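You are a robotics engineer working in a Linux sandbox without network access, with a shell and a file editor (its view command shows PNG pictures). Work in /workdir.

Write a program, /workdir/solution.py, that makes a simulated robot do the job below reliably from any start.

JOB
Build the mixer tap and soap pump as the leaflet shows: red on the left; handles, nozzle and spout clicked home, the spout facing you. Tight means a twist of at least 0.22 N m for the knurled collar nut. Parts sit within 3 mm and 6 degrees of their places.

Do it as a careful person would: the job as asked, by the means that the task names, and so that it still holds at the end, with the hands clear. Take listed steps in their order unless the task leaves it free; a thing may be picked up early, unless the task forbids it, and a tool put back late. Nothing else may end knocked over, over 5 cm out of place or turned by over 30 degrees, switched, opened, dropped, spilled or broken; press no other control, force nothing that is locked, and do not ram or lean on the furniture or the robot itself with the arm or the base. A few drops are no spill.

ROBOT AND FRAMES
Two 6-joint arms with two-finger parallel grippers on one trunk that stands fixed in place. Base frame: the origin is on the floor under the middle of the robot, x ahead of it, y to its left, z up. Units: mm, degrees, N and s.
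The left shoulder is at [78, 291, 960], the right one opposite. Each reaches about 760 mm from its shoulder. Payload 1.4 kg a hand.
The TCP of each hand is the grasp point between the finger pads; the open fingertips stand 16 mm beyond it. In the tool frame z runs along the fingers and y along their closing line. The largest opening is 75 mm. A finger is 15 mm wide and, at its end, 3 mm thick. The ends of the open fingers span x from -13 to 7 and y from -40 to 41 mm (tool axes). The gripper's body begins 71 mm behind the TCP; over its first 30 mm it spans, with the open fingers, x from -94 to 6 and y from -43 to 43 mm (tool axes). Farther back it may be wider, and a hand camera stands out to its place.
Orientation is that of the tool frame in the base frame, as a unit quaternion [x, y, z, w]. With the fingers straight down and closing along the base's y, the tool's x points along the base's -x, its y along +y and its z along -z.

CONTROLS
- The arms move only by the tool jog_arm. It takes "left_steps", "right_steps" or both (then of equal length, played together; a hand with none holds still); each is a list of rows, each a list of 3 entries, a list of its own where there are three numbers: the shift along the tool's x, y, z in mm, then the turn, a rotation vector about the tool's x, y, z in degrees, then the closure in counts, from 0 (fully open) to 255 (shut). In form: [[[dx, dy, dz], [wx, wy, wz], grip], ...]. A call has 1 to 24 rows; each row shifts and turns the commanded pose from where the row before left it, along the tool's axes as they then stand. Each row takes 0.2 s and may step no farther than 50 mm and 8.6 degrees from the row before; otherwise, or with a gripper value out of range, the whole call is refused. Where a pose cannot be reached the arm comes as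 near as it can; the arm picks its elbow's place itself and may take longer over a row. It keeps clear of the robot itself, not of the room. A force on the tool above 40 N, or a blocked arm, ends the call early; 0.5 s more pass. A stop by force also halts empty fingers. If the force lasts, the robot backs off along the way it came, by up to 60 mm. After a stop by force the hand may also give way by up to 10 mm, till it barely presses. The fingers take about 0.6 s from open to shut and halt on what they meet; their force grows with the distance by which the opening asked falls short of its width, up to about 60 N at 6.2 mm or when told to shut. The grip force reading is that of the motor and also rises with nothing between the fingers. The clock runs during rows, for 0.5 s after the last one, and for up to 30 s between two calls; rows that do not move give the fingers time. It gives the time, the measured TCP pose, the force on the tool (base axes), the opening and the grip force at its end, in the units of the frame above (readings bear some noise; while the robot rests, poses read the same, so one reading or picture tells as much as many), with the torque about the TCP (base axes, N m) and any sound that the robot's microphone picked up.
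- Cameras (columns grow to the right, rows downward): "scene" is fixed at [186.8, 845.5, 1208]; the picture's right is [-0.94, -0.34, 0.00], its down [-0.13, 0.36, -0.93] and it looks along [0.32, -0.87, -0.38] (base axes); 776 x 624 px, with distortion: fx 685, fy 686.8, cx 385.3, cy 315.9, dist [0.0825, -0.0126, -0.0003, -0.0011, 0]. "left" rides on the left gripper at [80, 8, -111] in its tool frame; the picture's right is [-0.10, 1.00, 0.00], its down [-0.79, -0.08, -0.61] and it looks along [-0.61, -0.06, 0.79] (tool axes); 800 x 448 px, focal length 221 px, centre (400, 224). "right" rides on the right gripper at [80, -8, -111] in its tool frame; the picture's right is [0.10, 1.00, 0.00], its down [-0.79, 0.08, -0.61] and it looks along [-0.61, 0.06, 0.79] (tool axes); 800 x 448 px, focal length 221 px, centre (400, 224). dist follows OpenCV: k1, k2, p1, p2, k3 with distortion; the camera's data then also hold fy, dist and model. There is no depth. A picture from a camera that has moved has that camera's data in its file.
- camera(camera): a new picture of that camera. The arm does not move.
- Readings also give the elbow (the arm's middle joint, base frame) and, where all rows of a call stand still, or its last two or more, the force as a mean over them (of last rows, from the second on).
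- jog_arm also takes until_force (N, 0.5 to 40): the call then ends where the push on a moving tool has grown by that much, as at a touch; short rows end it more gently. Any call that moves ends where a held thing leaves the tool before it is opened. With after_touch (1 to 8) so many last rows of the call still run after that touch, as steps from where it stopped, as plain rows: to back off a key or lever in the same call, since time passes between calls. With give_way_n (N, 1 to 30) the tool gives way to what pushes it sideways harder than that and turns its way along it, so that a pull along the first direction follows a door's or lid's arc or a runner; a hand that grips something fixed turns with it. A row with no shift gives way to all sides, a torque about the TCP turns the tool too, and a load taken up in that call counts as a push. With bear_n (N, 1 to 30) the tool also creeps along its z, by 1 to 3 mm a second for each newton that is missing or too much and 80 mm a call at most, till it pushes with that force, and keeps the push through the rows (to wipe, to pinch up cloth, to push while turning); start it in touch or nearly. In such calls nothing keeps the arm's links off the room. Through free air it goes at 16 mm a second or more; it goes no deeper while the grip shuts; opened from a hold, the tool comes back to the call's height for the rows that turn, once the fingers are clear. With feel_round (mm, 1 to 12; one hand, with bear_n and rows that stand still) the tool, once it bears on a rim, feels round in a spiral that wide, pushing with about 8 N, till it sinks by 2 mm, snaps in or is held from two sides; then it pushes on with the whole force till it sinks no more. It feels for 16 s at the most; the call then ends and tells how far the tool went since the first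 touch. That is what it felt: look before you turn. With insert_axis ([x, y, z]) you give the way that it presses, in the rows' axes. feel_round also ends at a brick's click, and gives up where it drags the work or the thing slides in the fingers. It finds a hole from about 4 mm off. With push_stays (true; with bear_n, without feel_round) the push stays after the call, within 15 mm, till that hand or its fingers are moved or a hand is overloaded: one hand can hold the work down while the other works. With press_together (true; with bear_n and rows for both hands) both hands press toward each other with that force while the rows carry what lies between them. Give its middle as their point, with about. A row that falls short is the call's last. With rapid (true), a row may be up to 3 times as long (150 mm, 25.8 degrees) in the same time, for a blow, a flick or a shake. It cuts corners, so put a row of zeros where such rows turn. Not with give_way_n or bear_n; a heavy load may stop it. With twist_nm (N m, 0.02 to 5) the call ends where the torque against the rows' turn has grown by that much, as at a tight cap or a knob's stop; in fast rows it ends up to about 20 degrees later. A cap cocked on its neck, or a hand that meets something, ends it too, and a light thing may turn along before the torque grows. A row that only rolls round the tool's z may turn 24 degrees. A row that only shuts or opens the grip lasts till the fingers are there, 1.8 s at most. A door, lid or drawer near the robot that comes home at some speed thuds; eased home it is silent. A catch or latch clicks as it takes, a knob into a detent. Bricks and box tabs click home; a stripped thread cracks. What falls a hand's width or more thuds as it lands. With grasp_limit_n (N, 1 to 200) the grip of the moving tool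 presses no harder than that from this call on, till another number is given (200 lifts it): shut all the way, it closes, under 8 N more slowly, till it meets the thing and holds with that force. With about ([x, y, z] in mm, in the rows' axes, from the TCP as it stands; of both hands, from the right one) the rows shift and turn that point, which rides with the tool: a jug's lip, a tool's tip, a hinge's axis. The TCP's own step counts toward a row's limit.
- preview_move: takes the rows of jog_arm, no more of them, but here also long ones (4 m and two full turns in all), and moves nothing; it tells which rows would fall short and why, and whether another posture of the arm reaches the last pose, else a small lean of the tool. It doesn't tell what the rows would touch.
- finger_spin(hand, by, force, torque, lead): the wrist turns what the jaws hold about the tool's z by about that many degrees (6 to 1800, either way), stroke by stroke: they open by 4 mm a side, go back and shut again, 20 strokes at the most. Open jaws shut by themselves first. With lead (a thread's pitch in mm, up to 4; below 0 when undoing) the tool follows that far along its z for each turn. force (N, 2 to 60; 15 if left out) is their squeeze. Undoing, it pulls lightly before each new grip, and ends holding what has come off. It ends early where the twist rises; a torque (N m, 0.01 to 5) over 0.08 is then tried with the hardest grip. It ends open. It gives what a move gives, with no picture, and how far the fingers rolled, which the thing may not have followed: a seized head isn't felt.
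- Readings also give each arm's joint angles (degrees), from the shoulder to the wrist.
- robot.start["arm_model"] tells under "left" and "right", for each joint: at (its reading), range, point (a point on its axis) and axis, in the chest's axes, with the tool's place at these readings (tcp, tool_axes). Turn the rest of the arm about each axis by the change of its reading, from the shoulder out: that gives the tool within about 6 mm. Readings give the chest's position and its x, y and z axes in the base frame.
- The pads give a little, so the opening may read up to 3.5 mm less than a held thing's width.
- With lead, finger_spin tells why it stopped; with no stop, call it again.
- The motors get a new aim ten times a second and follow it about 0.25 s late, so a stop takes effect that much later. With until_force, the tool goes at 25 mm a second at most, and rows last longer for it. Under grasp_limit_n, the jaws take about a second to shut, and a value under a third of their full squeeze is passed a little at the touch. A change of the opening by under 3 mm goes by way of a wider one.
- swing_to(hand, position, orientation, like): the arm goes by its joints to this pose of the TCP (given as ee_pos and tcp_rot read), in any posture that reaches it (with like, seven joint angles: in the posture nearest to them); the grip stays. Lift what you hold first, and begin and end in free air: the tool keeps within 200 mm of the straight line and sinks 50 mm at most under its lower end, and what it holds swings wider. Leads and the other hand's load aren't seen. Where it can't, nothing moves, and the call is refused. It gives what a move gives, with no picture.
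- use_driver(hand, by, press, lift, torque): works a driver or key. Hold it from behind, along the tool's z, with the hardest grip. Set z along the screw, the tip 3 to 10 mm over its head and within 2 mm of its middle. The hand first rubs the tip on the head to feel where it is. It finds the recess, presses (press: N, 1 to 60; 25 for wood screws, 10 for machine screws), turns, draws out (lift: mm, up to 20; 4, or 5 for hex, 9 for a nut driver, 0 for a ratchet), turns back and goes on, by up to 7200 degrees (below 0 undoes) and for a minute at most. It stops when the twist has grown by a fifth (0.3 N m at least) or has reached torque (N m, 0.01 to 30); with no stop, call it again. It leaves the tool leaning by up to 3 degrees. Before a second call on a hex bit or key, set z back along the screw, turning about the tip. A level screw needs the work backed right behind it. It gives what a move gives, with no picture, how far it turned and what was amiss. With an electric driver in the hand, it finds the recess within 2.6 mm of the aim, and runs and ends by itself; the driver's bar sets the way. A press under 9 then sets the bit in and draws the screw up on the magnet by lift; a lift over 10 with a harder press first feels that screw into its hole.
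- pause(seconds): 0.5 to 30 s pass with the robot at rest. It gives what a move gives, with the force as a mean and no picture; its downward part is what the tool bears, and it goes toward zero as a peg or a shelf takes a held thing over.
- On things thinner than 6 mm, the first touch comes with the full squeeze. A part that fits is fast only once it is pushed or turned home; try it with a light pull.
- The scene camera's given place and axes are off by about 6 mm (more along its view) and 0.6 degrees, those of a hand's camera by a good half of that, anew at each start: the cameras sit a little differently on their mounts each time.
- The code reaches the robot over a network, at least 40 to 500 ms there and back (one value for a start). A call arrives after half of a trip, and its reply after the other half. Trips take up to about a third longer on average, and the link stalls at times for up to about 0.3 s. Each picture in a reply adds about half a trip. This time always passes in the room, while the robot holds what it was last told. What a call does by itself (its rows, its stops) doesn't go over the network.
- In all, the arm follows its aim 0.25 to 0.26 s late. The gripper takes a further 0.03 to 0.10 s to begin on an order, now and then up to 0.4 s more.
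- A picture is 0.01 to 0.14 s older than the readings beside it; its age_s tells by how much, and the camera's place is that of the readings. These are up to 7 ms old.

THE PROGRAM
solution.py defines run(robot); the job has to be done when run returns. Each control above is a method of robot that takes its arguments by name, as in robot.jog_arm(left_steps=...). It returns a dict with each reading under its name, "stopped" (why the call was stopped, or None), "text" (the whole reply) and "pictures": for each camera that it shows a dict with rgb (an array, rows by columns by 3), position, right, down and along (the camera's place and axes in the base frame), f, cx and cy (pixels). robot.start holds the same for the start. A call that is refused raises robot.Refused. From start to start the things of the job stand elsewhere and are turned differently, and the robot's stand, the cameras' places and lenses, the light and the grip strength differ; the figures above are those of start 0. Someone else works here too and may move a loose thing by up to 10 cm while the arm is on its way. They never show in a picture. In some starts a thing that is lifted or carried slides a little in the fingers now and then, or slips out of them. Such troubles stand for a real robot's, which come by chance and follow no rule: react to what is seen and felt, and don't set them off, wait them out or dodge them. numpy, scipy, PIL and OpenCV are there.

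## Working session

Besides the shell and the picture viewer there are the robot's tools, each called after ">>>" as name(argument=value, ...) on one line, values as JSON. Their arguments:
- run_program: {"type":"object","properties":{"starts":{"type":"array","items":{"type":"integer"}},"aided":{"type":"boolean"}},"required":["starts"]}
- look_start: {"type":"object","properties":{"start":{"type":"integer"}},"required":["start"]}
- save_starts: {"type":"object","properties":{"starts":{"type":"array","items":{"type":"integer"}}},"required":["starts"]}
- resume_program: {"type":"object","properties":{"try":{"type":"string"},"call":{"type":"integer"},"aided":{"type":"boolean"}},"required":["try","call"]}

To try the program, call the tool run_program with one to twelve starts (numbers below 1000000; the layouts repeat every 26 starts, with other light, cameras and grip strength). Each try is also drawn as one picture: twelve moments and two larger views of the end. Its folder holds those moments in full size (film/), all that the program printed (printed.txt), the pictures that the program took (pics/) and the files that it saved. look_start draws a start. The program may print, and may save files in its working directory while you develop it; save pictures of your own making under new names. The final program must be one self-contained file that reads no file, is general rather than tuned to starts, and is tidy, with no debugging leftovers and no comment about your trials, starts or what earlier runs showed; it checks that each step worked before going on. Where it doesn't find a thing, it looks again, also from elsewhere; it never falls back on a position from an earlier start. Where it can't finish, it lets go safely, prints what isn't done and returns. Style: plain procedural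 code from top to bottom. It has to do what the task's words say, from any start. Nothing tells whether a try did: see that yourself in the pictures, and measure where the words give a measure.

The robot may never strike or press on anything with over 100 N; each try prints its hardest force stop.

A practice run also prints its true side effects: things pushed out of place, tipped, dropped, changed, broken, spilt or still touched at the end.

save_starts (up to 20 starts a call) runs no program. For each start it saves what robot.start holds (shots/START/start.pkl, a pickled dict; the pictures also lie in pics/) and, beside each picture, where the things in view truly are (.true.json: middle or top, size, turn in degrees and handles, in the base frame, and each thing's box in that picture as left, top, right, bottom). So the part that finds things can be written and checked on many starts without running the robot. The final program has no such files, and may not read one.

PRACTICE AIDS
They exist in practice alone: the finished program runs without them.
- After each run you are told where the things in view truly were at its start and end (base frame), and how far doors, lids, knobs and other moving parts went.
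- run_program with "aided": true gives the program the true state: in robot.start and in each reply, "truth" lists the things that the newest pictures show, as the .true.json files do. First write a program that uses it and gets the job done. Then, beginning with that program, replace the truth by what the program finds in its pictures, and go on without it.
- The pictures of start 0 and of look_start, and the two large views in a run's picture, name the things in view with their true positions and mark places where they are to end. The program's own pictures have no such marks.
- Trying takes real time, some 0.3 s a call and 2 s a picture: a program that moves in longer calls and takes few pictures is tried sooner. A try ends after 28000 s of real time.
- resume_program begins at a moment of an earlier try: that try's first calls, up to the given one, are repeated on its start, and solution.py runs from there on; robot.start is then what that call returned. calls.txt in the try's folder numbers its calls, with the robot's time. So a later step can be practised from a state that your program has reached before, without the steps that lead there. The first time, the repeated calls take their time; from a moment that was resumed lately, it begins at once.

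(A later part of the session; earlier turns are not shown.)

```bash
cd /workdir/dev; cat main.py; cat src/i_handle.py
```

```text
# ---------------------------------------------------------------- the job

def step_of(name, y, seat, mouth, yaw=0, clicks=False):
    """A step of the leaflet: the part, its seat, and the height at which it first meets the tap."""
    return dict(name=name, kind=name.split()[-1], seat=pose((0, y, seat), turn(Z * yaw)), mouth=mouth, clicks=clicks,
                colour={'red': 1, 'blue': -1}.get(name.split()[0], 0))


STEPS = [step_of('soap pump flange', -170, -22.6, 0), step_of('spout bush', 0, 36.2, 62.2),
         step_of('red cartridge', 75, 36, 61.4), step_of('blue cartridge', -75, 36, 61.4),
         step_of('left collar nut', 75, 57, 87), step_of('right collar nut', -75, 57, 87),
         step_of('trim ring', 0, 62.2, 71.2), step_of('left shroud', 75, 50, 87), step_of('right shroud', -75, 50, 87),
         step_of('soap pump', -170, -30.6, 21.4), step_of('soap nozzle', -170, 37.5, 48.4, 180, True),
         step_of('red handle', 75, 76, 87, 0, True), step_of('blue handle', -75, 76, 87, 0, True),
         step_of('spout', 0, 32, 75.3, 180, True)]
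NUT_DOWN = 52


def preferred(step):
    """Of the loose parts of the step's kind, the one of its colour, or else the one on its side."""
    return max(loose(step['kind']), key=lambda part: step['colour'] * part['tint'] if step['colour']
               else step['seat'][1, 3] * part['pose'][1, 3])


def choose(step, brought):
    """The part for a step, searched for if need be: also in its seat, if it has been brought there."""
    rises = np.arange(0, step['mouth'] - step['seat'][2, 3] + 2, 2.0)
    yaws = yaws_of(KINDS[step['kind']], np.eye(3), 15)
    sixes = grid([0], [0], yaws, [0], [0], rises)
    seat = step['seat'] @ nudge(sixes) if brought else None
    views = search([step['kind']], seat=seat)
    if lacking(step['kind']):
        STATE['loose'] = [part for part in STATE['loose'] if part['in_hole'] or part['kind'] == 'rack']
        search([step['kind']], search(list(KINDS), views, tumbled=False)[len(views):], seat=seat)
    if lacking(step['kind']):
        raise Unfinished(f"a {step['kind']} was not found")
    parts = loose(step['kind'])
    if step['colour'] and len(parts) > 1 and abs(parts[0]['tint'] - parts[1]['tint']) < 0.1:
        for part in parts:
            view = look_at(middle_of(part))
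            if view:
                locate(view, part, 11)
    return preferred(step)


def fit(step):
    """Brings a part to its seat, by way of the table if need be, and starts over after a mishap. Gives it."""
    mishaps, brought = [], False
    for _ in range(24):
        try:
            part = choose(step, brought)
            next_move = plan(part, step['seat'], step['mouth'] - step['seat'][2, 3] + 25, 3 * len(mishaps))
            if next_move is None:
                say('DRAG', step['name'], part['pose'][:3, 3])  #D
                drag(part)
                continue
            hand, grip, place, final = next_move
            say('PLAN', step['name'], hand, final, part['pose'][:3, 3], '->', place[:3, 3], 'hold', grip[0], 'tilt', TILTS[grip[1]], 'headings', [round(heading_of((T @ grips_of(part)[0][grip])[:3, 1]) - 90) for T in (part['pose'], place)], 'lean %.0f' % np.degrees(np.arccos(np.clip(place[2, 2], -1, 1))))  #D
            reach_for(hand, part, grip)
            if step['colour'] and preferred(step) is not part:
                continue
            in_place = part['in_hole'] and not final and np.linalg.norm((place - part['pose'])[:2, 3]) < 20
            grasp(hand, part)
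            if in_place:
                swivel(hand, part, gap(part['pose'], place)[2], 4)
                continue
            lift_out(hand, part)
            if not final:
                set_down(hand, part, place)
                continue
            brought = True
            insert(hand, part, place, step)
            if seen_at(hand, part, step['seat'])[1] < 0.12:
                STATE['hint'] = step['seat'][:3, 3]
                raise Unfinished(f"the {step['name']} is not in its seat")
            return dict(part, pose=step['seat'])
        except Unfinished as mishap:
            say('MISHAP', mishap, STATE.get('calls'))  #D
            mishaps.append(mishap)
            STATE['shaken'] = list(STATE['built'])
            if len(mishaps) > 7 or 'not found' in str(mishap):
                raise
            empty_hands()
    raise Unfinished(f"the {step['name']} could not be brought to its seat")


def straighten(part):
    """Looks at a part that swivels in its seat, and turns it back if it has been knocked round."""
    seat, STATE['built'] = part['pose'], [other for other in STATE['built'] if other is not part]
    for _ in range(5):
        STATE['loose'], STATE['unknown'], views = loose('rack'), room_for(part['kind'], [seat]), []
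        for _ in range(2):
            views += filter(None, [look_at(seat[:3, 3] + Z * 18, views)])
        views = [view for view in views if sight_tap(view, STATE['unknown'])]
        part = in_hole(views, part['kind'], seat @ pose(axes=spin(Z, np.arange(0, 360, 2.5))))[1]
        STATE['loose'], STATE['unknown'], off = loose('rack') + [part], shape(), gap(part['pose'], seat)[2]
        say('STRAIGHTEN', len(views), off)  #D
        if abs(off) < 4:
            return
        starts = {hand: ease(hand, part, part['pose'], 40) for hand in SIDE}
        for by in off * np.array([1, 0.6, 0.3]):
            place = swung(part['pose'], seat[:3, 3], by)
            value, hand, grip, _ = best_grip(part, starts, {hand: ease(hand, part, place, 40) for hand in SIDE}, place)
            if value > -np.inf:
                reach_for(hand, part, grip)
                grasp(hand, part)
                swivel(hand, part, by, 0)
                break
    raise Unfinished(f"the {part['kind']} is not straight")


def empty_hands():
    """Frees both hands, also where a part slips or the way is barred while it is being put down."""
    for hand in SIDE:
        for _ in range(3):
            try:
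                let_go(hand)
            except Unfinished:
                continue
        if STATE[hand]['load']:
            release(hand)


def get_bearings():
    """Learns the errors of both arms and finds the rack and the parts."""
    if RESUME: return resume(STATE['robot'], RESUME)  #D
    views = []
    for hand in SIDE:
        move(hand, home(hand))
    STATE['tag'] = 'cal'  #D
    for hand in SIDE:
        views.append(calibrate(hand))
        note_cast(views[-1])
    STATE['tag'] = 'survey'  #D
    views = search(['rack'], views[0][1:] + views[1][1:], tumbled=False)
    if lacking('rack'):
        raise Unfinished('the rack was not found')
    search(list(KINDS), views, tumbled=False)


def run(robot):
    set_up(robot)
    to_do = list(STEPS)
    try:
        get_bearings()
        mark('bearings'); to_do = to_do[len(STATE['built']) if RESUME else 0:]  #D
        while to_do:
            say('STEP', to_do[0]['name']); STATE['tag'] = to_do[0]['name']  #D
            part = fit(to_do[0])
            if part['kind'] == 'nut':
                part['pose'] = pose(np.r_[part['pose'][:2, 3], NUT_DOWN])
                tighten(part['pose'][:3, 3])
            STATE['built'].append(part)
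            mark(to_do[0]['name'].replace(' ', '_'))  #D
            to_do.pop(0)
        for part in STATE['shaken']:
            if part['kind'] == 'nozzle':
                straighten(part)
        print('The mixer tap and the soap pump are built.')
    except Exception as problem:
        import traceback; say('FAILED', problem, '' if isinstance(problem, Unfinished) else traceback.format_exc())  #D
        print(f'Stopped: {problem}. Not done:', ', '.join(step['name'] for step in to_do))
        empty_hands()
    finally:  #D
        dump()  #D
    for hand in SIDE:
        try:
            go_home(hand)
        except Unfinished:
            move(hand, shifted(commanded(hand), Z * 60))


# ---------------------------------------------------------------- picking and putting down

def crossing(sights, expected):
    """The point nearest to some lines of sight, each given by two points, and to the expected one, above all in height."""
    normal = np.diag([0.01, 0.01, 0.17])
    right = normal @ expected
    for weight, (eye, point) in zip(range(1, 9), sights):
        across = weight * (np.eye(3) - np.outer(unit(point - eye), unit(point - eye)))
        normal, right = normal + across, right + across @ point
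    return np.linalg.solve(normal, right)


def way_off(T, part, at):
    """The way by which a tool at T comes to and leaves a part at a pose: above, or behind if the part towers over it."""
    return -1.25 * T[:3, 2] if np.vstack(clouds_at(part, at))[:, 2].max() > T[2, 3] + 70 else Z


def overlook(hand, T, width, way):
    """A pose over a grip from which the hand's camera looks steeply down on the part."""
    room, mount, ahead, options = obstacles(hand), STATE[hand]['mount'], unit(np.cross(T[:3, 1], Z)), []
    points = apply(T, PAD) + grid([-14, 14], [-14, 14], [-20, 0])
    for up, by, lean in grid([125, 100, 75, 50], np.arange(-60, 51, 10), [0, 10, 20, 30]):
        over = shifted(T, Z * up + ahead * by + (way - Z * way[2]) * 30) @ pose(axes=turn(Y * lean * np.sign(-T[2, 0])))
        sight = unit(points.mean(0) - (over @ mount)[:3, 3])
        inside = np.min(MIDDLE - np.abs(project(over @ mount, points) - MIDDLE))
        options.append((np.degrees(np.arcsin(-sight[2])) - up / 5 - lean / 2 + 2 * min(inside - 30, 0), over))
    for _, over in sorted(options, key=lambda option: -option[0]):
        if reachable(hand, over) and clearance(hand, [over], width, room) > (12 if way is Z else 25):
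            return over
    return shifted(T, way * 45)


def approach(hand, part, grip, width):
    """Brings the fingers just over a pose in the part's frame, finding the part anew on the way."""
    go_home(OTHER[hand])
    sights, point, way = [], apply(grip, PAD), way_off(part['pose'] @ grip, part, part['pose'])
    expected = apply(part['pose'], point)
    travel(hand, overlook(hand, part['pose'] @ grip, width, way), width, grip=closure(width), still=2)
    for close in (False, True):
        if close:
            travel(hand, shifted(part['pose'] @ grip, way * 50))
            settle(hand, shifted(part['pose'] @ grip, way * 28))
        view = look(hand)
        T = locate(view, part, 4 if sights or part['in_hole'] else 11)
        if T is not None:
            sights.append((view['camera'][:3, 3], apply(T, point)))
            part['pose'] = shifted(T, crossing(sights, expected) - apply(T, point))


def reach_for(hand, part, grip):
    part.update(hold=part['holds'][grip[0]], grip=grip)
    approach(hand, part, grips_of(part)[0][grip], wide(part['hold']))


def holding(hand, part):
    return abs(opening(hand) + 1.5 - part['hold']['width']) < 3


def grasp(hand, part):
    """Goes down on the part and shuts the fingers on it, a little higher if they met a wider section."""
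    grip, width = grips_of(part)[0][part['grip']], part['hold']['width']
    for up in (0, 4):
        goal = shifted(part['pose'] @ grip, Z * up)
        for least in (0, 2):
            if np.linalg.norm(gap(goal, tool(hand))[3:]) > least:
                move(hand, goal @ inv(tool(hand)) @ commanded(hand), mm=12, still=2)
            if np.linalg.norm(push_of(hand)) > 6:
                break
        for force in (7, 25, 200):
            jog(hand, [], grip=255, still=2, grasp_limit_n=force)
        if holding(hand, part):
            part['held'] = inv(tool(hand)) @ shifted(part['pose'], Z * up)
            part['held'][1, 3] -= apply(part['held'], apply(grip, PAD))[1]
            forget(part, middle_of(part))
            STATE[hand]['load'] = part
            return
        wider = opening(hand) > width
        jog(hand, [], grip=closure(wide(part['hold'])), still=3)
        if not wider:
            break
    move(hand, shifted(commanded(hand), way_off(tool(hand), part, part['pose']) * 40), mm=12)
    forget(part, middle_of(part))
    raise Unfinished(f"the fingers missed the {part['kind']}")


def lift_out(hand, part):
    """Lifts the gripped part free, first moving it sideways if something overhangs it."""
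    T, room, load, width = tool(hand), things(), load_points(hand), opening(hand)

    def spare(shift, heights):
        return clearance(hand, [shifted(T, shift + Z * up) for up in heights], width, room, load)

    shift, heights = np.zeros(3), np.arange(5, 96, 10)
    if not part['in_hole'] and spare(shift, heights) < 4:
        shifts = grid(*[np.arange(-24, 25, 4)] * 2, [0])
        shift = max(shifts, key=lambda s: min(spare(s, heights), 6) + min(spare(s / 2, [5]), 0) - np.linalg.norm(s) / 20)
        move(hand, shifted(commanded(hand), Z * 4), shifted(commanded(hand), shift + Z * 4), mm=5, still=1)
    up = next((up for up in range(part['lift'], 110, 8) if spare(shift, [up]) > 9), 110)
    for _ in range(3):
        rest = T[2, 3] + up - tool(hand)[2, 3]
        if rest > 5 and holding(hand, part) and move(hand, shifted(commanded(hand), Z * rest), mm=12)['stopped']:
            break
    check_held(hand, part)


def check_held(hand, part):
    if not holding(hand, part):
        raise Unfinished(f"the {part['kind']} slipped out of the fingers")


def carry(hand, part, T):
    travel(hand, T @ inv(part['held']))
    check_held(hand, part)


def push_of(hand):
    return np.array(STATE['reply'].get(hand + '_mean force', STATE['reply'][hand + '_force']))


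def lower(hand, depth, limit, step=6):
    """Lowers the tool step by step by a depth, or until it pushes too hard or a click sounds. Gives what is left."""
    floor, sounds = tool(hand)[2, 3] - depth, len(STATE['sounds'])
    for count in range(18):
        left = tool(hand)[2, 3] - floor
        if left < 0.8 or len(STATE['sounds']) > sounds:
            break
        touching = count < 2 or push_of(hand)[2] > 3
        move(hand, shifted(commanded(hand), -Z * min(min(step, 3.5) if touching else step, left + 0.3)), mm=2, still=2)
        if push_of(hand)[2] > limit or STATE['reply']['stopped']:
            break
    return tool(hand)[2, 3] - floor


def release(hand, rise=30):
    """Takes the push off, opens the fingers and draws back."""
    if push_of(hand)[2] > 3:
        move(hand, shifted(commanded(hand), Z * push_of(hand)[2] / 3), still=1)
    part, STATE[hand]['load'] = STATE[hand]['load'], None
    way = way_off(tool(hand), part, tool(hand) @ part['held']) if part else Z
    jog(hand, [], grip=closure(opening(hand) + 14), still=3)
    move(hand, shifted(commanded(hand), way * rise), mm=12, still=2)


def set_down(hand, part, place):
    """Puts the part on the table. It has to be found again unless it was stood upright."""
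    carry(hand, part, shifted(place, Z * 25))
    move(hand, shifted(place, Z * 5) @ inv(part['held']), mm=10, still=2)
    check_held(hand, part)
    lower(hand, 14, 3)
    T = tool(hand) @ part['held']
    part.update(pose=pose(np.r_[T[:2, 3], TABLE], turn(Z * heading_of(T[:3, 0]))), in_hole=False)
    release(hand, 30 if place[2, 2] > 0.999 else 50)
    STATE['hint'] = apply(T, part['middle'])
    if place[2, 2] > 0.999:
        STATE['loose'].append(part)


def arc(T, point, start, end):
    return [swung(T, point, angle) for angle in np.linspace(start, end, int(abs(end - start) / 8.2) + 2)[1:]]


def swivel(hand, part, by, lift):
    """Turns the gripped part in its hole by an angle, lifting it a little meanwhile."""
    T, before, axis = commanded(hand), tool(hand), (tool(hand) @ part['held'])[:3, 3]
    jog(hand, [shifted(T, Z * lift)] + arc(shifted(T, Z * lift), axis, 0, by) + [swung(T, axis, by)], still=2)
    check_held(hand, part)
    by = heading_of(tool(hand)[:3, 1]) - heading_of(before[:3, 1])
    part['pose'] = swung(part['pose'], part['pose'][:3, 3], by)
    release(hand)
    STATE['loose'].append(part)


TIP = np.array([7, 0, 16])


def touch_for(part):
    """The hand whose shut fingertips have the most room on top of a part, and its pose there."""
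    top = np.r_[middle_of(part)[:2], np.vstack(clouds_at(part, part['pose']))[:, 2].max()]
    room, best = joined(TABLE_TOP, things(part)), (-3, None, None)
    for hand in SIDE:
        off, tilt, roll, ahead, aside = grid(np.arange(-80, 81, 10), np.arange(25, 66, 5), [-14, -7, 0, 7, 14], [-2], [-6, -3, 0, 3, 6]).T
        heading = outward(hand, top) + off
        places = top + (spin(Z, heading) @ np.c_[ahead, aside, 0 * aside][..., None])[..., 0]
        poses = pose(places, aim(heading, tilt) @ spin(X, roll)) @ pose(-TIP)
        good = reachable(hand, poses, 30) & reachable(hand, shifted(poses, Z * 45), 30)
        if good.any():
            values = (np.minimum(clearances(hand, poses[good], 0, room), 10)
                      + (- np.abs(aside) / 1.5 - np.abs(roll) / 10 - np.abs(tilt - 35) / 20)[good])
            best = max(best, (values.max(), hand, poses[good][values.argmax()]), key=lambda option: option[0])
    say('   touch', round(best[0], 1), best[1])  #D
    return best[1:]


def way_out(hand, part, T):
    """The shifts along which a hand at T can slide a part over the table to where there is more room round it."""
    room, steps = things(part), np.arange(-150, 151, 6)
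    shifts, middle = grid(steps, steps, [0]), middle_of(part)
    poses, points = pose(shifts) @ T, thinned(np.vstack(clouds_at(part, part['pose'])))
    spare = clearances(hand, poses, 0, room, apply(inv(T), points), rough=True)
    good = (spare > min(2, spare[len(spare) // 2] - 1)) & reachable(hand, poses, 28) & (middle[0] + shifts[:, 0] > -200)
    labels = ndimage.label(good.reshape(51, 51, 1), np.ones((3, 3, 3)))[0]
    worth = (np.minimum(distances(middle + shifts + Z * 30, room), 75) - np.linalg.norm(shifts, axis=1) / 10
             - np.linalg.norm((middle + shifts - home(hand)[:3, 3])[:, :2], axis=1) / 5)
    last = np.unravel_index(np.argmax(np.where(labels.ravel() == labels[25, 25, 0], worth, -np.inf)), labels.shape)
    costs = np.where(good, np.square(np.maximum(12 - spare, 0) / 4), np.inf)
    way = cheapest_way(costs.reshape(labels.shape), (25, 25, 0), last)
    say('   way out', None if way is None else spare.reshape(labels.shape)[way].round())  #D
    return np.zeros((1, 3)) if way is None else shifts.reshape(51, 51, 1, 3)[way]


def drag(part):
    """Slides a part that cannot be gripped out into the open, with the shut fingertips bearing on its top."""
    hand, T = touch_for(part)
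    if hand is None:
        forget(part, middle_of(part))
        raise Unfinished(f"the {part['kind']} cannot be reached where it lies")
    approach(hand, part, inv(part['pose']) @ T, 0)
    hand_now, T = touch_for(part)
    if hand_now != hand:
        return
    way = way_out(hand, part, T)
    travel(hand, shifted(T, Z * 22))
    settle(hand, shifted(T, Z * 8))
    move(hand, shifted(T, Z * 5) @ inv(tool(hand)) @ commanded(hand), mm=3, still=2)
    lower(hand, 12, 3)
    mark('touch'); look(hand); tell()  #D
    for first in range(0, len(way) - 1, 4):
        T, shifts = commanded(hand), way[first + 1:first + 5] - way[first]
        ease_off = (push_of(hand)[2] - 4) / 5
        jog(hand, [shifted(T, shift + Z * np.clip(ease_off, -1, 2)) for shift in shifts], still=2)
        look(hand); tell()  #D
    move(hand, shifted(commanded(hand), Z * 40), mm=12, still=2)
    forget(part, middle_of(part) + way[-1])


def let_go(hand):
    """After a mishap, empties a hand: what it still holds is put on the table."""
    part = STATE[hand]['load']
    if part is None:
        return
    jog(hand, [], still=3)
    STATE['hint'] = tool(hand)[:3, 3]
    if holding(hand, part):
        go_home(OTHER[hand])
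        lift_out(hand, dict(part, lift=10, in_hole=True))
        starts = {h: np.full(grips_of(part)[1].shape, -np.inf) for h in SIDE}
        starts[hand][part['grip']] = 0
        step = relay(dict(part, in_hole=False, rests=part['rests'] + [(np.eye(3), 0)]), starts)
        if step:
            return set_down(hand, part, step[2])
    release(hand)


# ---------------------------------------------------------------- fitting a part

def views_of_seat(hand, cover):
    """Pictures by a hand and by the one that watches it, with the cameras' poses corrected by the tap."""
    own, side, T = look(hand), look(OTHER[hand]), tool(hand)
    near = np.sign(apply(inv(T), side['camera'][:3, 3])[1])
    clouds = [apply(T, cloud) for cloud in [BODY] + finger_clouds(near, opening(hand))]
    side = masked(side, side['mask'] | silhouette(side['camera'], *clouds))
    for view in (own, side):
        sight_tap(view, cover)
    return [masked(own, silhouette(STATE[hand]['mount'], BODY)), side]


def fit_held(views, part, T, reach):
    """The pose that best fits the views for a part in the fingers of a tool at T, turned by up to reach."""
    frame, cover = pose(apply(T, PAD), turn(Z * (heading_of(T[:3, 1]) - 90))), assembly()
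    span, options = np.arange(-7, 7.1), []
    sixes = grid([0], span * min(2, 110 / part['hold']['height']), [0], span, [0], span)
    slides, odds = motions_in(frame, sixes), -0.003 * np.linalg.norm(sixes, axis=1)
    if part['kind'] == 'spout':
        spigot = apply_each(slides @ T @ part['held'], grid([-5, 5], [-5, 5], [15, 25, 33, 41]))
        odds += 0.3 * sum(brassiness(chroma(pixel(view['rgb'], project(view['camera'], spigot)))) for view in views)
        slides, odds = slides[odds > odds.max() - 0.2], odds[odds > odds.max() - 0.2]
    for yaw in np.arange(-reach, reach + 1, 3):
        guess = T @ part['held'] @ pose(axes=turn(Z * yaw))
        start = slides[np.argmax(odds + sum(sweep(view, body_of(part, guess), slides, 1, 1.5, cover) for view in views))] @ guess
        found = refine(views, part['shape'], start, frame, [1, 6, 0.01, 5, 1, 5], (3, 2.5, 2, 2), cover, 1.0, guess)[0]
        options.append((np.dot([1, 0.6], [match(view, body_of(part, found), cover) for view in views]) - 0.002 * abs(yaw), found))
    found = max(options, key=lambda option: option[0])[1]
    return refine(views, part['shape'], found, frame, [1, 2, 1.5, 2, 1, 2], (2, 2), cover, 1.0)[0] if reach else found


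def measure_held(hand, part, count):
    """Finds how the part sits in the fingers, with less trust in small changes the more pictures came before."""
    views = views_of_seat(hand, body_of(part, tool(hand) @ part['held']))
    T = views[0]['camera'] @ inv(STATE[hand]['mount'])
    guess, reach = T @ part['held'], {10: 0, 90: 12, 360: 21}[part['period']]
    found = fit_held(views, part, T, min(reach, 9) if count > 1 else reach)
    change, trust = gap(guess, found), 1 / min(count + 1, 3)
    cover, frame = assembly(), pose(apply(T, PAD), turn(Z * (heading_of(T[:3, 1]) - 90)))  #D
    say('   held', gap(frame, found @ inv(guess) @ frame), np.round([match(view, body_of(part, found), cover) for view in views], 2), 'at', found[:3, 3], found[:2, 2] * 57.3)  #D
    STATE.setdefault('fits', []).append(dict(kind=part['kind'], pose=found, views=[(v['call'], v['camera']) for v in views]))  #D
    found = guess @ nudge(change * (trust if np.abs(change).max() < 2.5 else 1))
    part['held'] = inv(T) @ found
    return found


def line_up(hand, part, goal):
    """Steers the held part to a goal by what both cameras see. Gives its pose."""
    settle(hand, shifted(goal, Z * 7) @ inv(part['held']))
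    for count in range(9):
        check_held(hand, part)
        now = measure_held(hand, part, count)
        miss = gap(goal, now)
        say('   miss', miss)  #D
        off = np.max(np.abs([np.hypot(*miss[3:5]) / 0.42, np.hypot(*miss[:2]), miss[5] / 3, miss[2] / 1.5 * (part['period'] > 10)]))
        if off < (0, 1.1, 1.25, 1.4, 1.5, 1.6, 1.75, 2.5, 5)[count]:
            return now
        T = now @ nudge((1 if count < 2 else 0.7) * gap(now, goal)) @ inv(now) @ commanded(hand)
        if np.abs(miss).max() > 30 or not reachable(hand, T, 22):
            break
        settle(hand, T)
    raise Unfinished(f"the {part['kind']} sits askew in the fingers")


def insert(hand, part, place, step):
    """Lines the held part up over its seat and puts it in, clicking it home if it clicks."""
    goal = pose(np.r_[place[:2, 3], step['mouth'] + 4], place[:3, :3])
    carry(hand, part, shifted(goal, Z * 17))
    watch(OTHER[hand], goal[:3, 3] + Z * 10, np.array([cloud.mean(0) for cloud in clouds_at(part, goal)]))
    for offset in (Z * 0, Z * 0, X * 0.8, -X * 0.8, Y * 0.8, -Y * 0.8):
        now = line_up(hand, part, shifted(goal, offset))
        top, STATE['sounds'] = commanded(hand), []
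        left = lower(hand, now[2, 3] - place[2, 3], 8)
        if step['clicks'] and left < 7.5 and not STATE['sounds']:
            left = lower(hand, left + 4, 20, 2.5) - 4
        say('   BASE', round(place[2, 3] + left, 1), STATE['sounds'])  #D
        check_held(hand, part)
        if STATE['sounds'][-1:] == ['snap'] if step['clicks'] else left < 4:
            return release(hand)
        move(hand, top, mm=6, still=1)
    raise Unfinished(f"the {part['kind']} did not go in")


def seen_at(hand, part, T):
    """How far above a pose in the tap both cameras see the part, and how clearly."""
    views, rises = views_of_seat(hand, body_of(part, T)), np.arange(-2, 13)
    scores = [np.mean([match(view, body_of(part, shifted(T, Z * rise)), assembly()) for view in views]) for rise in rises]
    say('   seen', part['kind'], rises[np.argmax(scores)], np.round(scores, 2))  #D
    return rises[np.argmax(scores)], max(scores)


def twist(hand, axis):
    """The torque on the tool about the upright through a point."""
    return STATE['reply'][hand + '_moment'][2] + np.cross(tool(hand)[:3, 3] - axis, push_of(hand))[2] / 1000


def stroke_for(seat):
    """The hand, its pose on a nut at the start of the longest stroke that it can make, and that stroke's angle."""
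    room, options = things(), []
    for hand in SIDE:
        for tilt in (30, 38, 45):
            poses = pose(seat + Z * 8.8, aim(outward(hand, seat) + np.arange(60, -61, -5), tilt)) @ pose(-PAD)
            good = reachable(hand, poses, 34) & reachable(hand, shifted(poses, Z * 50)) & (clearances(hand, poses, 55, room) > 3)
            runs = ndimage.label(good)[0]
            run = np.flatnonzero(runs == 1 + np.bincount(runs, minlength=2)[1:].argmax())
            if len(run) > 8:
                options.append((5 * len(run) - tilt + SIDE[hand] * seat[1] / 10, hand, poses[run[0]], 5 * len(run) - 5))
    if not options:
        raise Unfinished('no hand can turn the nut')
    return max(options, key=lambda option: option[0])[1:]


def tighten(seat):
    """Screws a nut that sits on its thread down to its seat, stroke by stroke, and pulls it tight."""
    hand, start, stroke = stroke_for(seat)
    say('   stroke', hand, round(heading_of(start[:3, 1]) - 90), stroke, start[2, 2].round(2))  #D

    def regrip(T, angle, force):
        now = wrap(heading_of(commanded(hand)[:3, 1]) - heading_of(T[:3, 1]))
        jog(hand, [commanded(hand)] + arc(T, seat, now, angle), grip=closure(55))
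        for limit in sorted({25, force}):
            jog(hand, [], grip=255, still=2, grasp_limit_n=limit)
        if abs(opening(hand) - 41) > 3:
            raise Unfinished('the nut is not on its thread')

    go_home(OTHER[hand])
    over = swung(shifted(start, Z * 6), seat, -5)
    travel(hand, shifted(over, Z * 45), 58, grip=closure(58), still=1)
    move(hand, over, mm=12, still=1)
    for so_far in range(0, 2900, stroke):
        T = shifted(start, Z * max(0, 6 - so_far / 240))
        regrip(T, 0, 25)
        if jog(hand, arc(T, seat, 0, -stroke), twist_nm=0.12)['stopped'] or so_far > 1600:
            regrip(T, min(0, 30 - stroke / 2), 200)
            peak = 0
            for _ in range(min(stroke, 60) // 3):
                jog(hand, [swung(commanded(hand), seat, -3)], still=1)
                peak = max(peak, twist(hand, seat))
                if peak > 0.5:
                    break
            say('   TWIST', so_far, round(peak, 2))  #D
            if peak > 0.4:
                jog(hand, [swung(commanded(hand), seat, 2)], still=1)
                return release(hand, 45)
    raise Unfinished('the nut did not get tight')
```

```bash
cd /workdir/dev; cat src/d_motion.py src/f_plan.py src/h_grips.py
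```

```text
# ---------------------------------------------------------------- moving and looking

def read_pose(reply, hand):
    return pose(reply[hand + '_ee_pos'], Rotation.from_quat(reply[hand + '_tcp_rot']).as_matrix())


def as_true(hand, T):
    return true_pose(hand, inverse(inv(STATE[hand]['stand']) @ T))


def tool(hand):
    """Where the tool is now."""
    return as_true(hand, read_pose(STATE['reply'], hand))


def opening(hand):
    return STATE['reply'][hand + '_gripper_width']


def closure(width):
    return int(round(np.clip(255 * (1 - width / 75), 0, 255)))


def between(A, B, mm, degrees):
    """Poses on the straight way from A to B, at most so far apart."""
    rest = gap(A, B)
    count = int(np.ceil(max(np.linalg.norm(rest[3:]) / mm, np.linalg.norm(rest[:3]) / degrees, 1e-6)))
    return [A @ nudge(rest * (i + 1) / count) for i in range(count)]


def jog(hand, poses, grip=None, still=0, **options):
    """Plays one row for each pose, then some rows that stand still. Gives the last reply."""
    arm = STATE[hand]
    arm['grip'] = arm['grip'] if grip is None else grip
    rows = []
    for T in poses:
        T = arm['stand'] @ forward(joints_for(hand, T))
        for T in between(arm['command'], T, 48, 8.4):
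            step = gap(arm['command'], T)
            rows.append([step[3:].tolist(), step[:3].tolist(), arm['grip']])
            arm['command'] = T
    rows += [[[0, 0, 0], [0, 0, 0], arm['grip']]] * still
    for first in range(0, len(rows), 24):
        STATE['reply'] = STATE['robot'].jog_arm(**{hand + '_steps': rows[first:first + 24]}, **options)
        note(hand, options)  #D
        STATE['sounds'] += re.findall('snap|pop|crack', STATE['reply']['text'])
        if STATE['reply']['stopped'] or 'out of reach' in STATE['reply']['text']:
            arm['command'] = read_pose(STATE['reply'], hand)
            break
    return STATE['reply']


def move(hand, *targets, mm=35, degrees=7, **options):
    """Goes in straight lines through the targets, slowing down before the last."""
    poses = [as_true(hand, STATE[hand]['command'])]
    for target in targets:
        poses += between(poses[-1], target, mm, degrees)
    if len(poses) > 2:
        poses.insert(-1, poses[-2] @ nudge(0.7 * gap(poses[-2], poses[-1])))
    return jog(hand, poses[1:], **options)


def commanded(hand):
    return as_true(hand, STATE[hand]['command'])


def settle(hand, T, rise=10):
    """Comes down to a pose with every joint arriving from the same side, so that friction and play repeat."""
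    start = true_pose(hand, joints_for(hand, shifted(T, Z * rise)) + [0.6, 0, 0, 0, -1, 1])
    way = between(commanded(hand), start, 15, 5)
    return jog(hand, way + [start, shifted(T, Z * 0.6 * rise), shifted(T, Z * 0.2 * rise), T], still=2)


def look(hand):
    picture = STATE['robot'].camera(camera=hand)['pictures'][hand]
    view = dict(make_view(hand, picture, opening(hand)), other_arm=clouds_of(arm_shape(OTHER[hand])))
    keep(view, picture)  #D
    return view


# ---------------------------------------------------------------- keeping clear

# The table, the deck's legs and the leaflet on its stand.
TABLE_TOP = box((-300, -900, -200), (700, 900, TABLE))
FURNITURE = joined(*[box((-60, y - 20, TABLE), (60, y + 20, -25)) for y in (96, -115)],
                   *[box((-82, y - 12, TABLE), (82, y + 12, TABLE + 5)) for y in (96, -115)],
                   *[box((151, y - 20, TABLE), (315, y + 20, 0)) for y in (149, -199)], box((139, -239, 0), (335, 189, 15)),
                   placed(box((0, -235, 0), (12, 185, 310)), pose((140, 0, 15), turn(Y * 31))))


def arm_shape(hand):
    """The room that a hand, its camera and its forearm take up now."""
    T, spread = tool(hand), opening(hand) / 2
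    elbow = apply(STATE[hand]['foot'] @ inv(STATE[hand]['stand']), STATE['reply'][hand + '_elbow'])
    fingers, body, wrist, stalk, camera = apply(T, [[0, 0, 18], [-44, 0, -65], [-44, 0, -250], [0, 0, -125], [110, 0, -120]])
    return joined(rod([fingers, body, wrist, elbow], [spread + 8, 68, 50, 50]), rod([stalk, camera], [20, 28]))


def things(without=None):
    return joined(FURNITURE, assembly(), *[body_of(part) for part in STATE['loose'] if part is not without])


def obstacles(hand):
    load = STATE[OTHER[hand]]['load']
    carried = [body_of(load, shifted(tool(OTHER[hand]) @ load['held'], Z * by)) for by in (0, -55) if load]
    return joined(TABLE_TOP, things(), STATE['unknown'], arm_shape(OTHER[hand]), *carried)


def clearances(hand, poses, width, room, load=(), rough=False):
    """How near the hand, and the points of its load, come to the shape at each of these poses."""
    balls, radii = hand_balls(hand, width, rough)
    balls, radii = np.vstack([balls, *load]), np.r_[radii, np.zeros(len(load))]
    return np.concatenate([np.min(distances(apply_each(some, balls), room) - radii, 1)
                           for some in np.array_split(poses, len(poses) // 400 + 1)])


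def clearance(*arguments):
    return clearances(*arguments).min()


CELL, MAP_CORNER, MAP_SIZE = 8.0, np.array([-560, -760, -104]), (116, 176, 72)
STRIDES = np.linalg.norm(grid(*[[-1, 0, 1]] * 3), axis=1).reshape(3, 3, 3)


def distance_map(s):
    """How far each cell of the room is from the shape, as far as that matters."""
    field = np.full(MAP_SIZE, 99, np.float32)
    for piece, cloud in pieces(s):
        low, high = np.clip((np.array([cloud.min(0) - 85, cloud.max(0) + 93]) - MAP_CORNER) // CELL, 0, MAP_SIZE)
        window = tuple(map(slice, low.astype(int), high.astype(int)))
        found = distances(MAP_CORNER + CELL * grid(*map(np.arange, low, high)), piece)
        field[window] = np.minimum(field[window], found.reshape(field[window].shape))
    return field


def cheapest_way(costs, first, last):
    """The cells on the cheapest way through a lattice of costs, or None."""
    to_go = np.full(costs.shape, np.inf)
    to_go[last] = 0
    for _ in range(sum(costs.shape) + 20):
        to_go = np.minimum(to_go, costs + ndimage.grey_erosion(to_go, structure=-STRIDES, mode='nearest'))
    if to_go[first] == np.inf:
        return None
    way, to_go = [first], np.pad(to_go, 1, constant_values=np.inf)
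    while way[-1] != last:
        around = to_go[tuple(slice(i, i + 3) for i in way[-1])] + np.where(STRIDES, STRIDES, np.inf)
        way.append(tuple(np.add(way[-1], np.unravel_index(around.argmin(), around.shape)) - 1))
    return tuple(np.transpose(way))


def travel(hand, goal, width=0, **options):
    """Goes to a pose by a way that keeps the hand clear, and its load clear and low."""
    if np.linalg.norm(gap(commanded(hand), tool(hand))[3:]) > 4:
        STATE[hand]['command'] = read_pose(STATE['reply'], hand)
    start, chord = commanded(hand), goal[:3, 3] - commanded(hand)[:3, 3]
    first, last = joints_for(hand, start), joints_for(hand, goal)
    count = int(max(np.linalg.norm(chord) / 20, np.abs(last - first).max() / 6)) + 2
    line = np.array([true_pose(hand, joints) for joints in np.linspace(first, last, count)])
    line[:, :3, 3] = np.linspace(start[:3, 3], goal[:3, 3], count)
    aside = unit(np.cross(Z, chord)) if np.hypot(*chord[:2]) > 60 else spin(Z, outward(hand, goal[:3, 3])) @ X
    offsets = grid(np.arange(-9, 10), np.arange(-10, 15)) @ [20 * aside, 20 * Z]
    poses = (pose(offsets) @ line[:, None]).reshape(-1, 4, 4)
    good = reachable(hand, poses, elbow=28)
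    good[[235, -240]] = True
    load = load_points(hand)
    balls, radii = hand_balls(hand, max(opening(hand), width), rough=True)
    balls, radii = np.vstack([balls, *load]), np.r_[radii, np.zeros(len(load))]
    field, top = distance_map(obstacles(hand)), loose_top()
    spare, costs = np.zeros(len(poses)), np.full(len(poses), np.inf)
    for some in np.array_split(np.flatnonzero(good), good.sum() // 1000 + 1):
        points = apply_each(poses[some], balls)
        gaps = ndimage.map_coordinates(field, np.moveaxis(points - MAP_CORNER, 2, 0) / CELL, order=1, cval=99)
        spare[some], skim = (gaps - radii).min(1), (points[..., 2] - radii).min(1) - top
        costs[some] = (np.square(np.maximum(24 - spare[some], 0) / 4) + np.maximum(12 - skim, 0) / 3
                       + (np.maximum(skim, 0) / 60 if len(load) else 0))
    way = cheapest_way(costs.reshape(count, 19, 25), (0, 9, 10), (count - 1, 9, 10))
    spare = None if way is None else spare.reshape(count, 19, 25)[way]
    say('   travel', goal[:3, 3], None if way is None else (len(spare), spare[[0, -1]].round(), spare.min().round(), poses.reshape(count, 19, 25, 4, 4)[way][:, 2, 3].max().round()))  #D
    if way is None or spare.min() < min(0, spare[0] - 3, spare[-1] - 3):
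        raise Unfinished(f'the {hand} arm has no clear way')
    way = poses.reshape(count, 19, 25, 4, 4)[way]
    way[1:-1, :3, 3] = (way[:-2, :3, 3] + 2 * way[1:-1, :3, 3] + way[2:, :3, 3]) / 4
    move(hand, *(way[1:] if len(load) else [*way[1:-1:2], goal]), mm=48, degrees=8.3, **options)
    if STATE['reply']['stopped'] or np.linalg.norm(gap(goal, commanded(hand))[3:]) > 15:
        raise Unfinished(f'the {hand} arm was stopped on its way')


def thinned(points):
    return points[np.unique(np.round(points / 8), axis=0, return_index=True)[1]]


def load_points(hand):
    """Points all over what a hand holds, in the tool's frame."""
    part = STATE[hand]['load']
    return () if part is None else thinned(np.vstack(clouds_at(part, part['held'])))


def loose_top():
    """The height that the parts on the table reach, wherever they may have been moved to."""
    clouds = [cloud for part in STATE['loose'] if not part['in_hole'] and part['kind'] != 'rack'
              for cloud in clouds_at(part, part['pose']) if part['pose'][2, 3] < TABLE + 30]
    return max([TABLE + 25] + [cloud[:, 2].max() for cloud in clouds])


def go_home(hand):
    if np.linalg.norm(gap(home(hand), commanded(hand))[3:]) > 10:
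        travel(hand, home(hand))


def watch(hand, point, tips):
    """Brings a hand's camera to where it best sees how far a point is from the other hand, with the tips in sight."""
    mount, room = STATE[hand]['mount'], obstacles(hand)
    ahead = turn(Z * heading_of(tool(OTHER[hand])[:3, 1])) @ -Y
    screen = joined(assembly(), arm_shape(OTHER[hand]))
    own = silhouette(mount, BODY, *finger_clouds(1, 0), *finger_clouds(-1, 0))
    landmarks = np.vstack([grid([-60, 60], np.linspace(-215, 125, 6), [0]), grid([-22, 22], [-75, 0, 75], [0, 30, 60])])
    options = []
    for around, far, climb, aside, tilt in grid(np.arange(37.5, 101, 12.5), [130, 160, 195, 235, 290, 350], [18, 28, 38],
                                                [0, 20, 35, 48], [20, 35, 50]):
        heading = heading_of(ahead) - SIDE[hand] * around
        eye = point - turn(Z * heading) @ turn(Y * climb) @ X * far
        axes = aim(heading + SIDE[hand] * aside, tilt)
        T = pose(eye - axes @ mount[:3, 3], axes)
        uv = project(T @ mount, [point, point + ahead, point + Z * 30, point - Z * 30])
        seen = np.mean(~pixel(own, project(T @ mount, landmarks)))
        if np.all(np.abs(uv - MIDDLE) < MIDDLE - 45) and seen > 0.25:
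            sharpness = abs(np.linalg.det([uv[1] - uv[0], unit(uv[2] - uv[0])]))
            whole = np.mean(~pixel(own, project(T @ mount, tips)))
            options.append((sharpness * (1 - climb / 120) * min(seen, 0.6) * (0.02 + whole ** 4), T))
    around = point + np.outer([-25, 0, 25], ahead)
    for score, T in sorted(options, key=lambda option: -option[0]):
        if (reachable(hand, T, elbow=36) and not pixel(own, project(T @ mount, around)).any()
                and not hidden(around, (T @ mount)[:3, 3], screen).any() and clearance(hand, [T], 0, room) > 30):
            say('   watch', round(score, 2), (T @ mount)[:3, 3])  #D
            return travel(hand, T, grip=255, still=2)
    raise Unfinished(f'the {hand} camera cannot get a side view')


# ---------------------------------------------------------------- choosing grips
# The grips on a part are listed by hold, tilt and side. A table of values has -inf for those that will not do.

PAD, TILTS = np.array([0.5, 0, 14]), np.arange(-180, 180, 5)


def grips_of(part):
    """The tool's poses in the part's frame for all grips, and their values as far as the part itself goes."""
    if part['kind'] not in STATE['grips']:
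        poses = np.array([pose(axes=spin(Z, ANY)) @ pose((h['ahead'], 0, h['height']), aim(h['skew'], TILTS))[:, None]
                          @ pose(Z * h['depth'] - PAD) for h in part['holds']])
        values, step = np.full(poses.shape[:3], -np.inf), part['period'] // 10
        for i, h in enumerate(part['holds']):
            balls, radii = hand_balls('left', h['width'] + 5)
            for side in h['sides'][h['sides'] < part['period']] // 10:
                gaps = distances(apply_each(poses[i, :, side], balls), part['shape'], 65.0)
                free = np.all(gaps - radii > np.where(radii > 0, 4, 1.5), 1)
                values[i, free, side::step] = h['merit']
        STATE['grips'][part['kind']] = poses, values
    return STATE['grips'][part['kind']]


def wide(h):
    return min(75, h['width'] + h['play'])


def ease(hand, part, T, lift, among=True, margin=0.5):
    """How well the hand can work with each grip on the part at pose T, and a lift above it."""
    grips, values = grips_of(part)
    values, room = np.where(among, values, -np.inf), things(part)
    for h, grips_here, values_here in zip(part['holds'], grips, values):
        listed = values_here > -np.inf
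        poses = T @ grips_here[listed]
        slope = np.degrees(np.arcsin(np.abs(poses[:, 2, 1]).clip(0, 1)))
        tilt = np.degrees(np.arctan2(-poses[:, 2, 0], -poses[:, 2, 2]))
        off = np.abs(wrap(heading_of(poses[:, :3, 1]) - 90 - outward(hand, poses[:, :3, 3])))
        value = np.where((slope < 22) & (np.abs(tilt - 12.5) < 59) & (off < 92),
                         -np.abs(tilt - 30) / 4 - off / 15 - slope / 2, -np.inf)
        for up in (0, lift):
            if np.any(value > -np.inf):
                value[value > -np.inf] += np.where(reachable(hand, shifted(poses[value > -np.inf], Z * up), 33), 0, -np.inf)
        for up, rough in ((30, True), (3, False)):
            if np.any(value > -np.inf):
                balls, radii = hand_balls(hand, wide(h), rough)
                points = apply_each(poses[value > -np.inf], balls)
                gaps = distances(points + Z * up, room, 65.0) - radii
                over = points[..., 2] - radii - TABLE
                fingers = gaps[:, radii == 0].min(1)
                rest = np.minimum(gaps, over)[:, radii > 0].min(1)
                free = (fingers > margin) & (rest > 4) & (over[:, radii == 0].min(1) > 1)
                value[value > -np.inf] += np.where(free, np.minimum(fingers, 8) / 2 + np.minimum(rest, 20) / 4, -np.inf)
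        values_here[listed] += value
    return values


def ease_at_seat(hand, part, seat, lift):
    """The ease of the grips that leave the part free to go in, the arm room to steer it and the other hand a view."""
    poses = seat @ grips_of(part)[0]
    free = np.zeros(poses.shape[:3], bool)
    free[0, (TILTS >= 15) & (TILTS <= part['steepest'])] = True
    for yaw in (-15, 15) if part['period'] > 10 else ():
        free[free] = reachable(hand, swung(shifted(poses[free], Z * lift), seat[:3, 3], yaw))
    outward_by = SIDE[hand] * wrap(heading_of(poses[..., :3, 1]) - 90)
    return ease(hand, part, seat, lift, free) - np.maximum(outward_by + 10, 0) / 4


def folded(part, values):
    """For each grip, the best value among the grips that the part's symmetry makes alike."""
    step = part['period'] // 10
    return np.tile(values.reshape(*values.shape[:2], -1, step).max(2), 36 // step)


def best_grip(part, starts, ends, T):
    """The grip that is best in both hands' tables for two poses: value, hand, grip and the part's second pose."""
    totals = {hand: starts[hand] + folded(part, ends[hand]) for hand in SIDE}
    hand = max(SIDE, key=lambda h: totals[h].max())
    grip = np.unravel_index(totals[hand].argmax(), totals[hand].shape)
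    turns = np.arange(0, 360, part['period'])
    by = turns[np.argmax(ends[hand][grip[:2]][(grip[2] + turns // 10) % 36])]
    return totals[hand].max(), hand, grip, T @ pose(axes=turn(Z * by))


def free_spots(part):
    """Some places on the table in front of the deck, those with the most room first."""
    spots = grid(np.arange(-195, -109, 21), np.arange(-200, 251, 25), [TABLE])
    values = np.minimum(distances(spots + Z * 10, things(part)), 90) - np.abs(spots[:, 1]) / 10 - np.abs(spots[:, 0] + 160) / 10
    for _ in range(9):
        spot = spots[values.argmax()]
        values[np.linalg.norm(spots - spot, axis=1) < 55] = -np.inf
        yield spot


def stopovers(part):
    """Batches of places at which to let go of the part, with the poses that it then falls into; upright ones first."""
    if part['in_hole'] and part['kind'] == 'spout':
        yield [[(T, T) for T in part['pose'] @ pose(axes=spin(Z, np.arange(-150, 151, 10)))]]
    spots = list(free_spots(part))
    for axes, slack in part['rests']:
        for lean in [lean for lean in (0, 10, 20, 30, 40, 60, 75, 85) if lean <= slack]:
            ways = [Y] if not lean else [Y, -Y, X, -X] if part['period'] == 360 else [Y, -Y] if axes[2, 2] < 0.999 else [Y]
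            yield [[(resting(part, turn(Z * yaw) @ turn(way * lean) @ axes, spot), resting(part, turn(Z * yaw) @ axes, spot))
                    for way in ways for yaw in yaws_of(part, turn(way * lean) @ axes, 30)] for spot in spots]


def has_room(part, T):
    """Whether the part is clear of other things at a pose, or all the way round to it if it stays in its hole."""
    if np.linalg.norm(T[:3, 3] - part['pose'][:3, 3]) < 1 and part['in_hole']:
        points = np.vstack([cloud for way in between(part['pose'], T, 9, 10) for cloud in clouds_at(part, way)])
        return distances(points[points[:, 2] > 20], things(part)).min() > 14
    points = np.vstack(clouds_at(part, T))
    return distances(points, things(part)).min() > 14 and points[:, 0].min() > -240


def relay(part, starts, ends=None):
    """The best move to a stopover from which the part can go on: hand, grip and pose; or None."""
    usable = {hand: folded(part, starts[hand]) > -np.inf for hand in SIDE}
    for batches in stopovers(part):
        best = (-np.inf,)
        for count, batch in enumerate(batches):
            for T, fallen in batch:
                value, *step = best_grip(part, starts, {h: ease(h, part, T, 30, usable[h]) for h in SIDE}, T)
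                if value + 30 > best[0] and has_room(part, T):
                    if ends:
                        among = {h: fallen[2, 2] < 0.999 or folded(part, ends[h]) > -np.inf for h in SIDE}
                        there = {h: ease(h, part, fallen, part['lift'] + 15, among[h]) for h in SIDE}
                        choice = max(np.sum(folded(part, there[h]).max((0, 2)) > -np.inf) for h in SIDE)
                        value += max(best_grip(part, there, ends, T)[0], choice - 150)
                    best = max(best, (value, *step), key=lambda option: option[0])
            if best[0] > 35 - 12 * count:
                break
        if best[0] > -np.inf:
            return best[1:]


def plan(part, goal, lift, whim):
    """The next move of a part on its way to a goal: the hand, its grip, where to put it and whether that is the goal.

    Whim is how much chance goes into the choice, so that a failed move is not simply repeated. None if no grip fits.
    """
    ends = {hand: ease_at_seat(hand, part, goal, lift) for hand in SIDE}
    for margin in (3, 0.5):
        starts = {hand: ease(hand, part, part['pose'], part['lift'] + 15, margin=margin)
                  + whim * STATE['chance'].random(ends[hand].shape) for hand in SIDE}
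        value, *step = best_grip(part, starts, ends, goal)
        if value > -np.inf:
            return *step, True
        step = relay(part, starts, ends) if max(starts[hand].max() for hand in SIDE) > -np.inf else None
        if step:
            return *step, False
```

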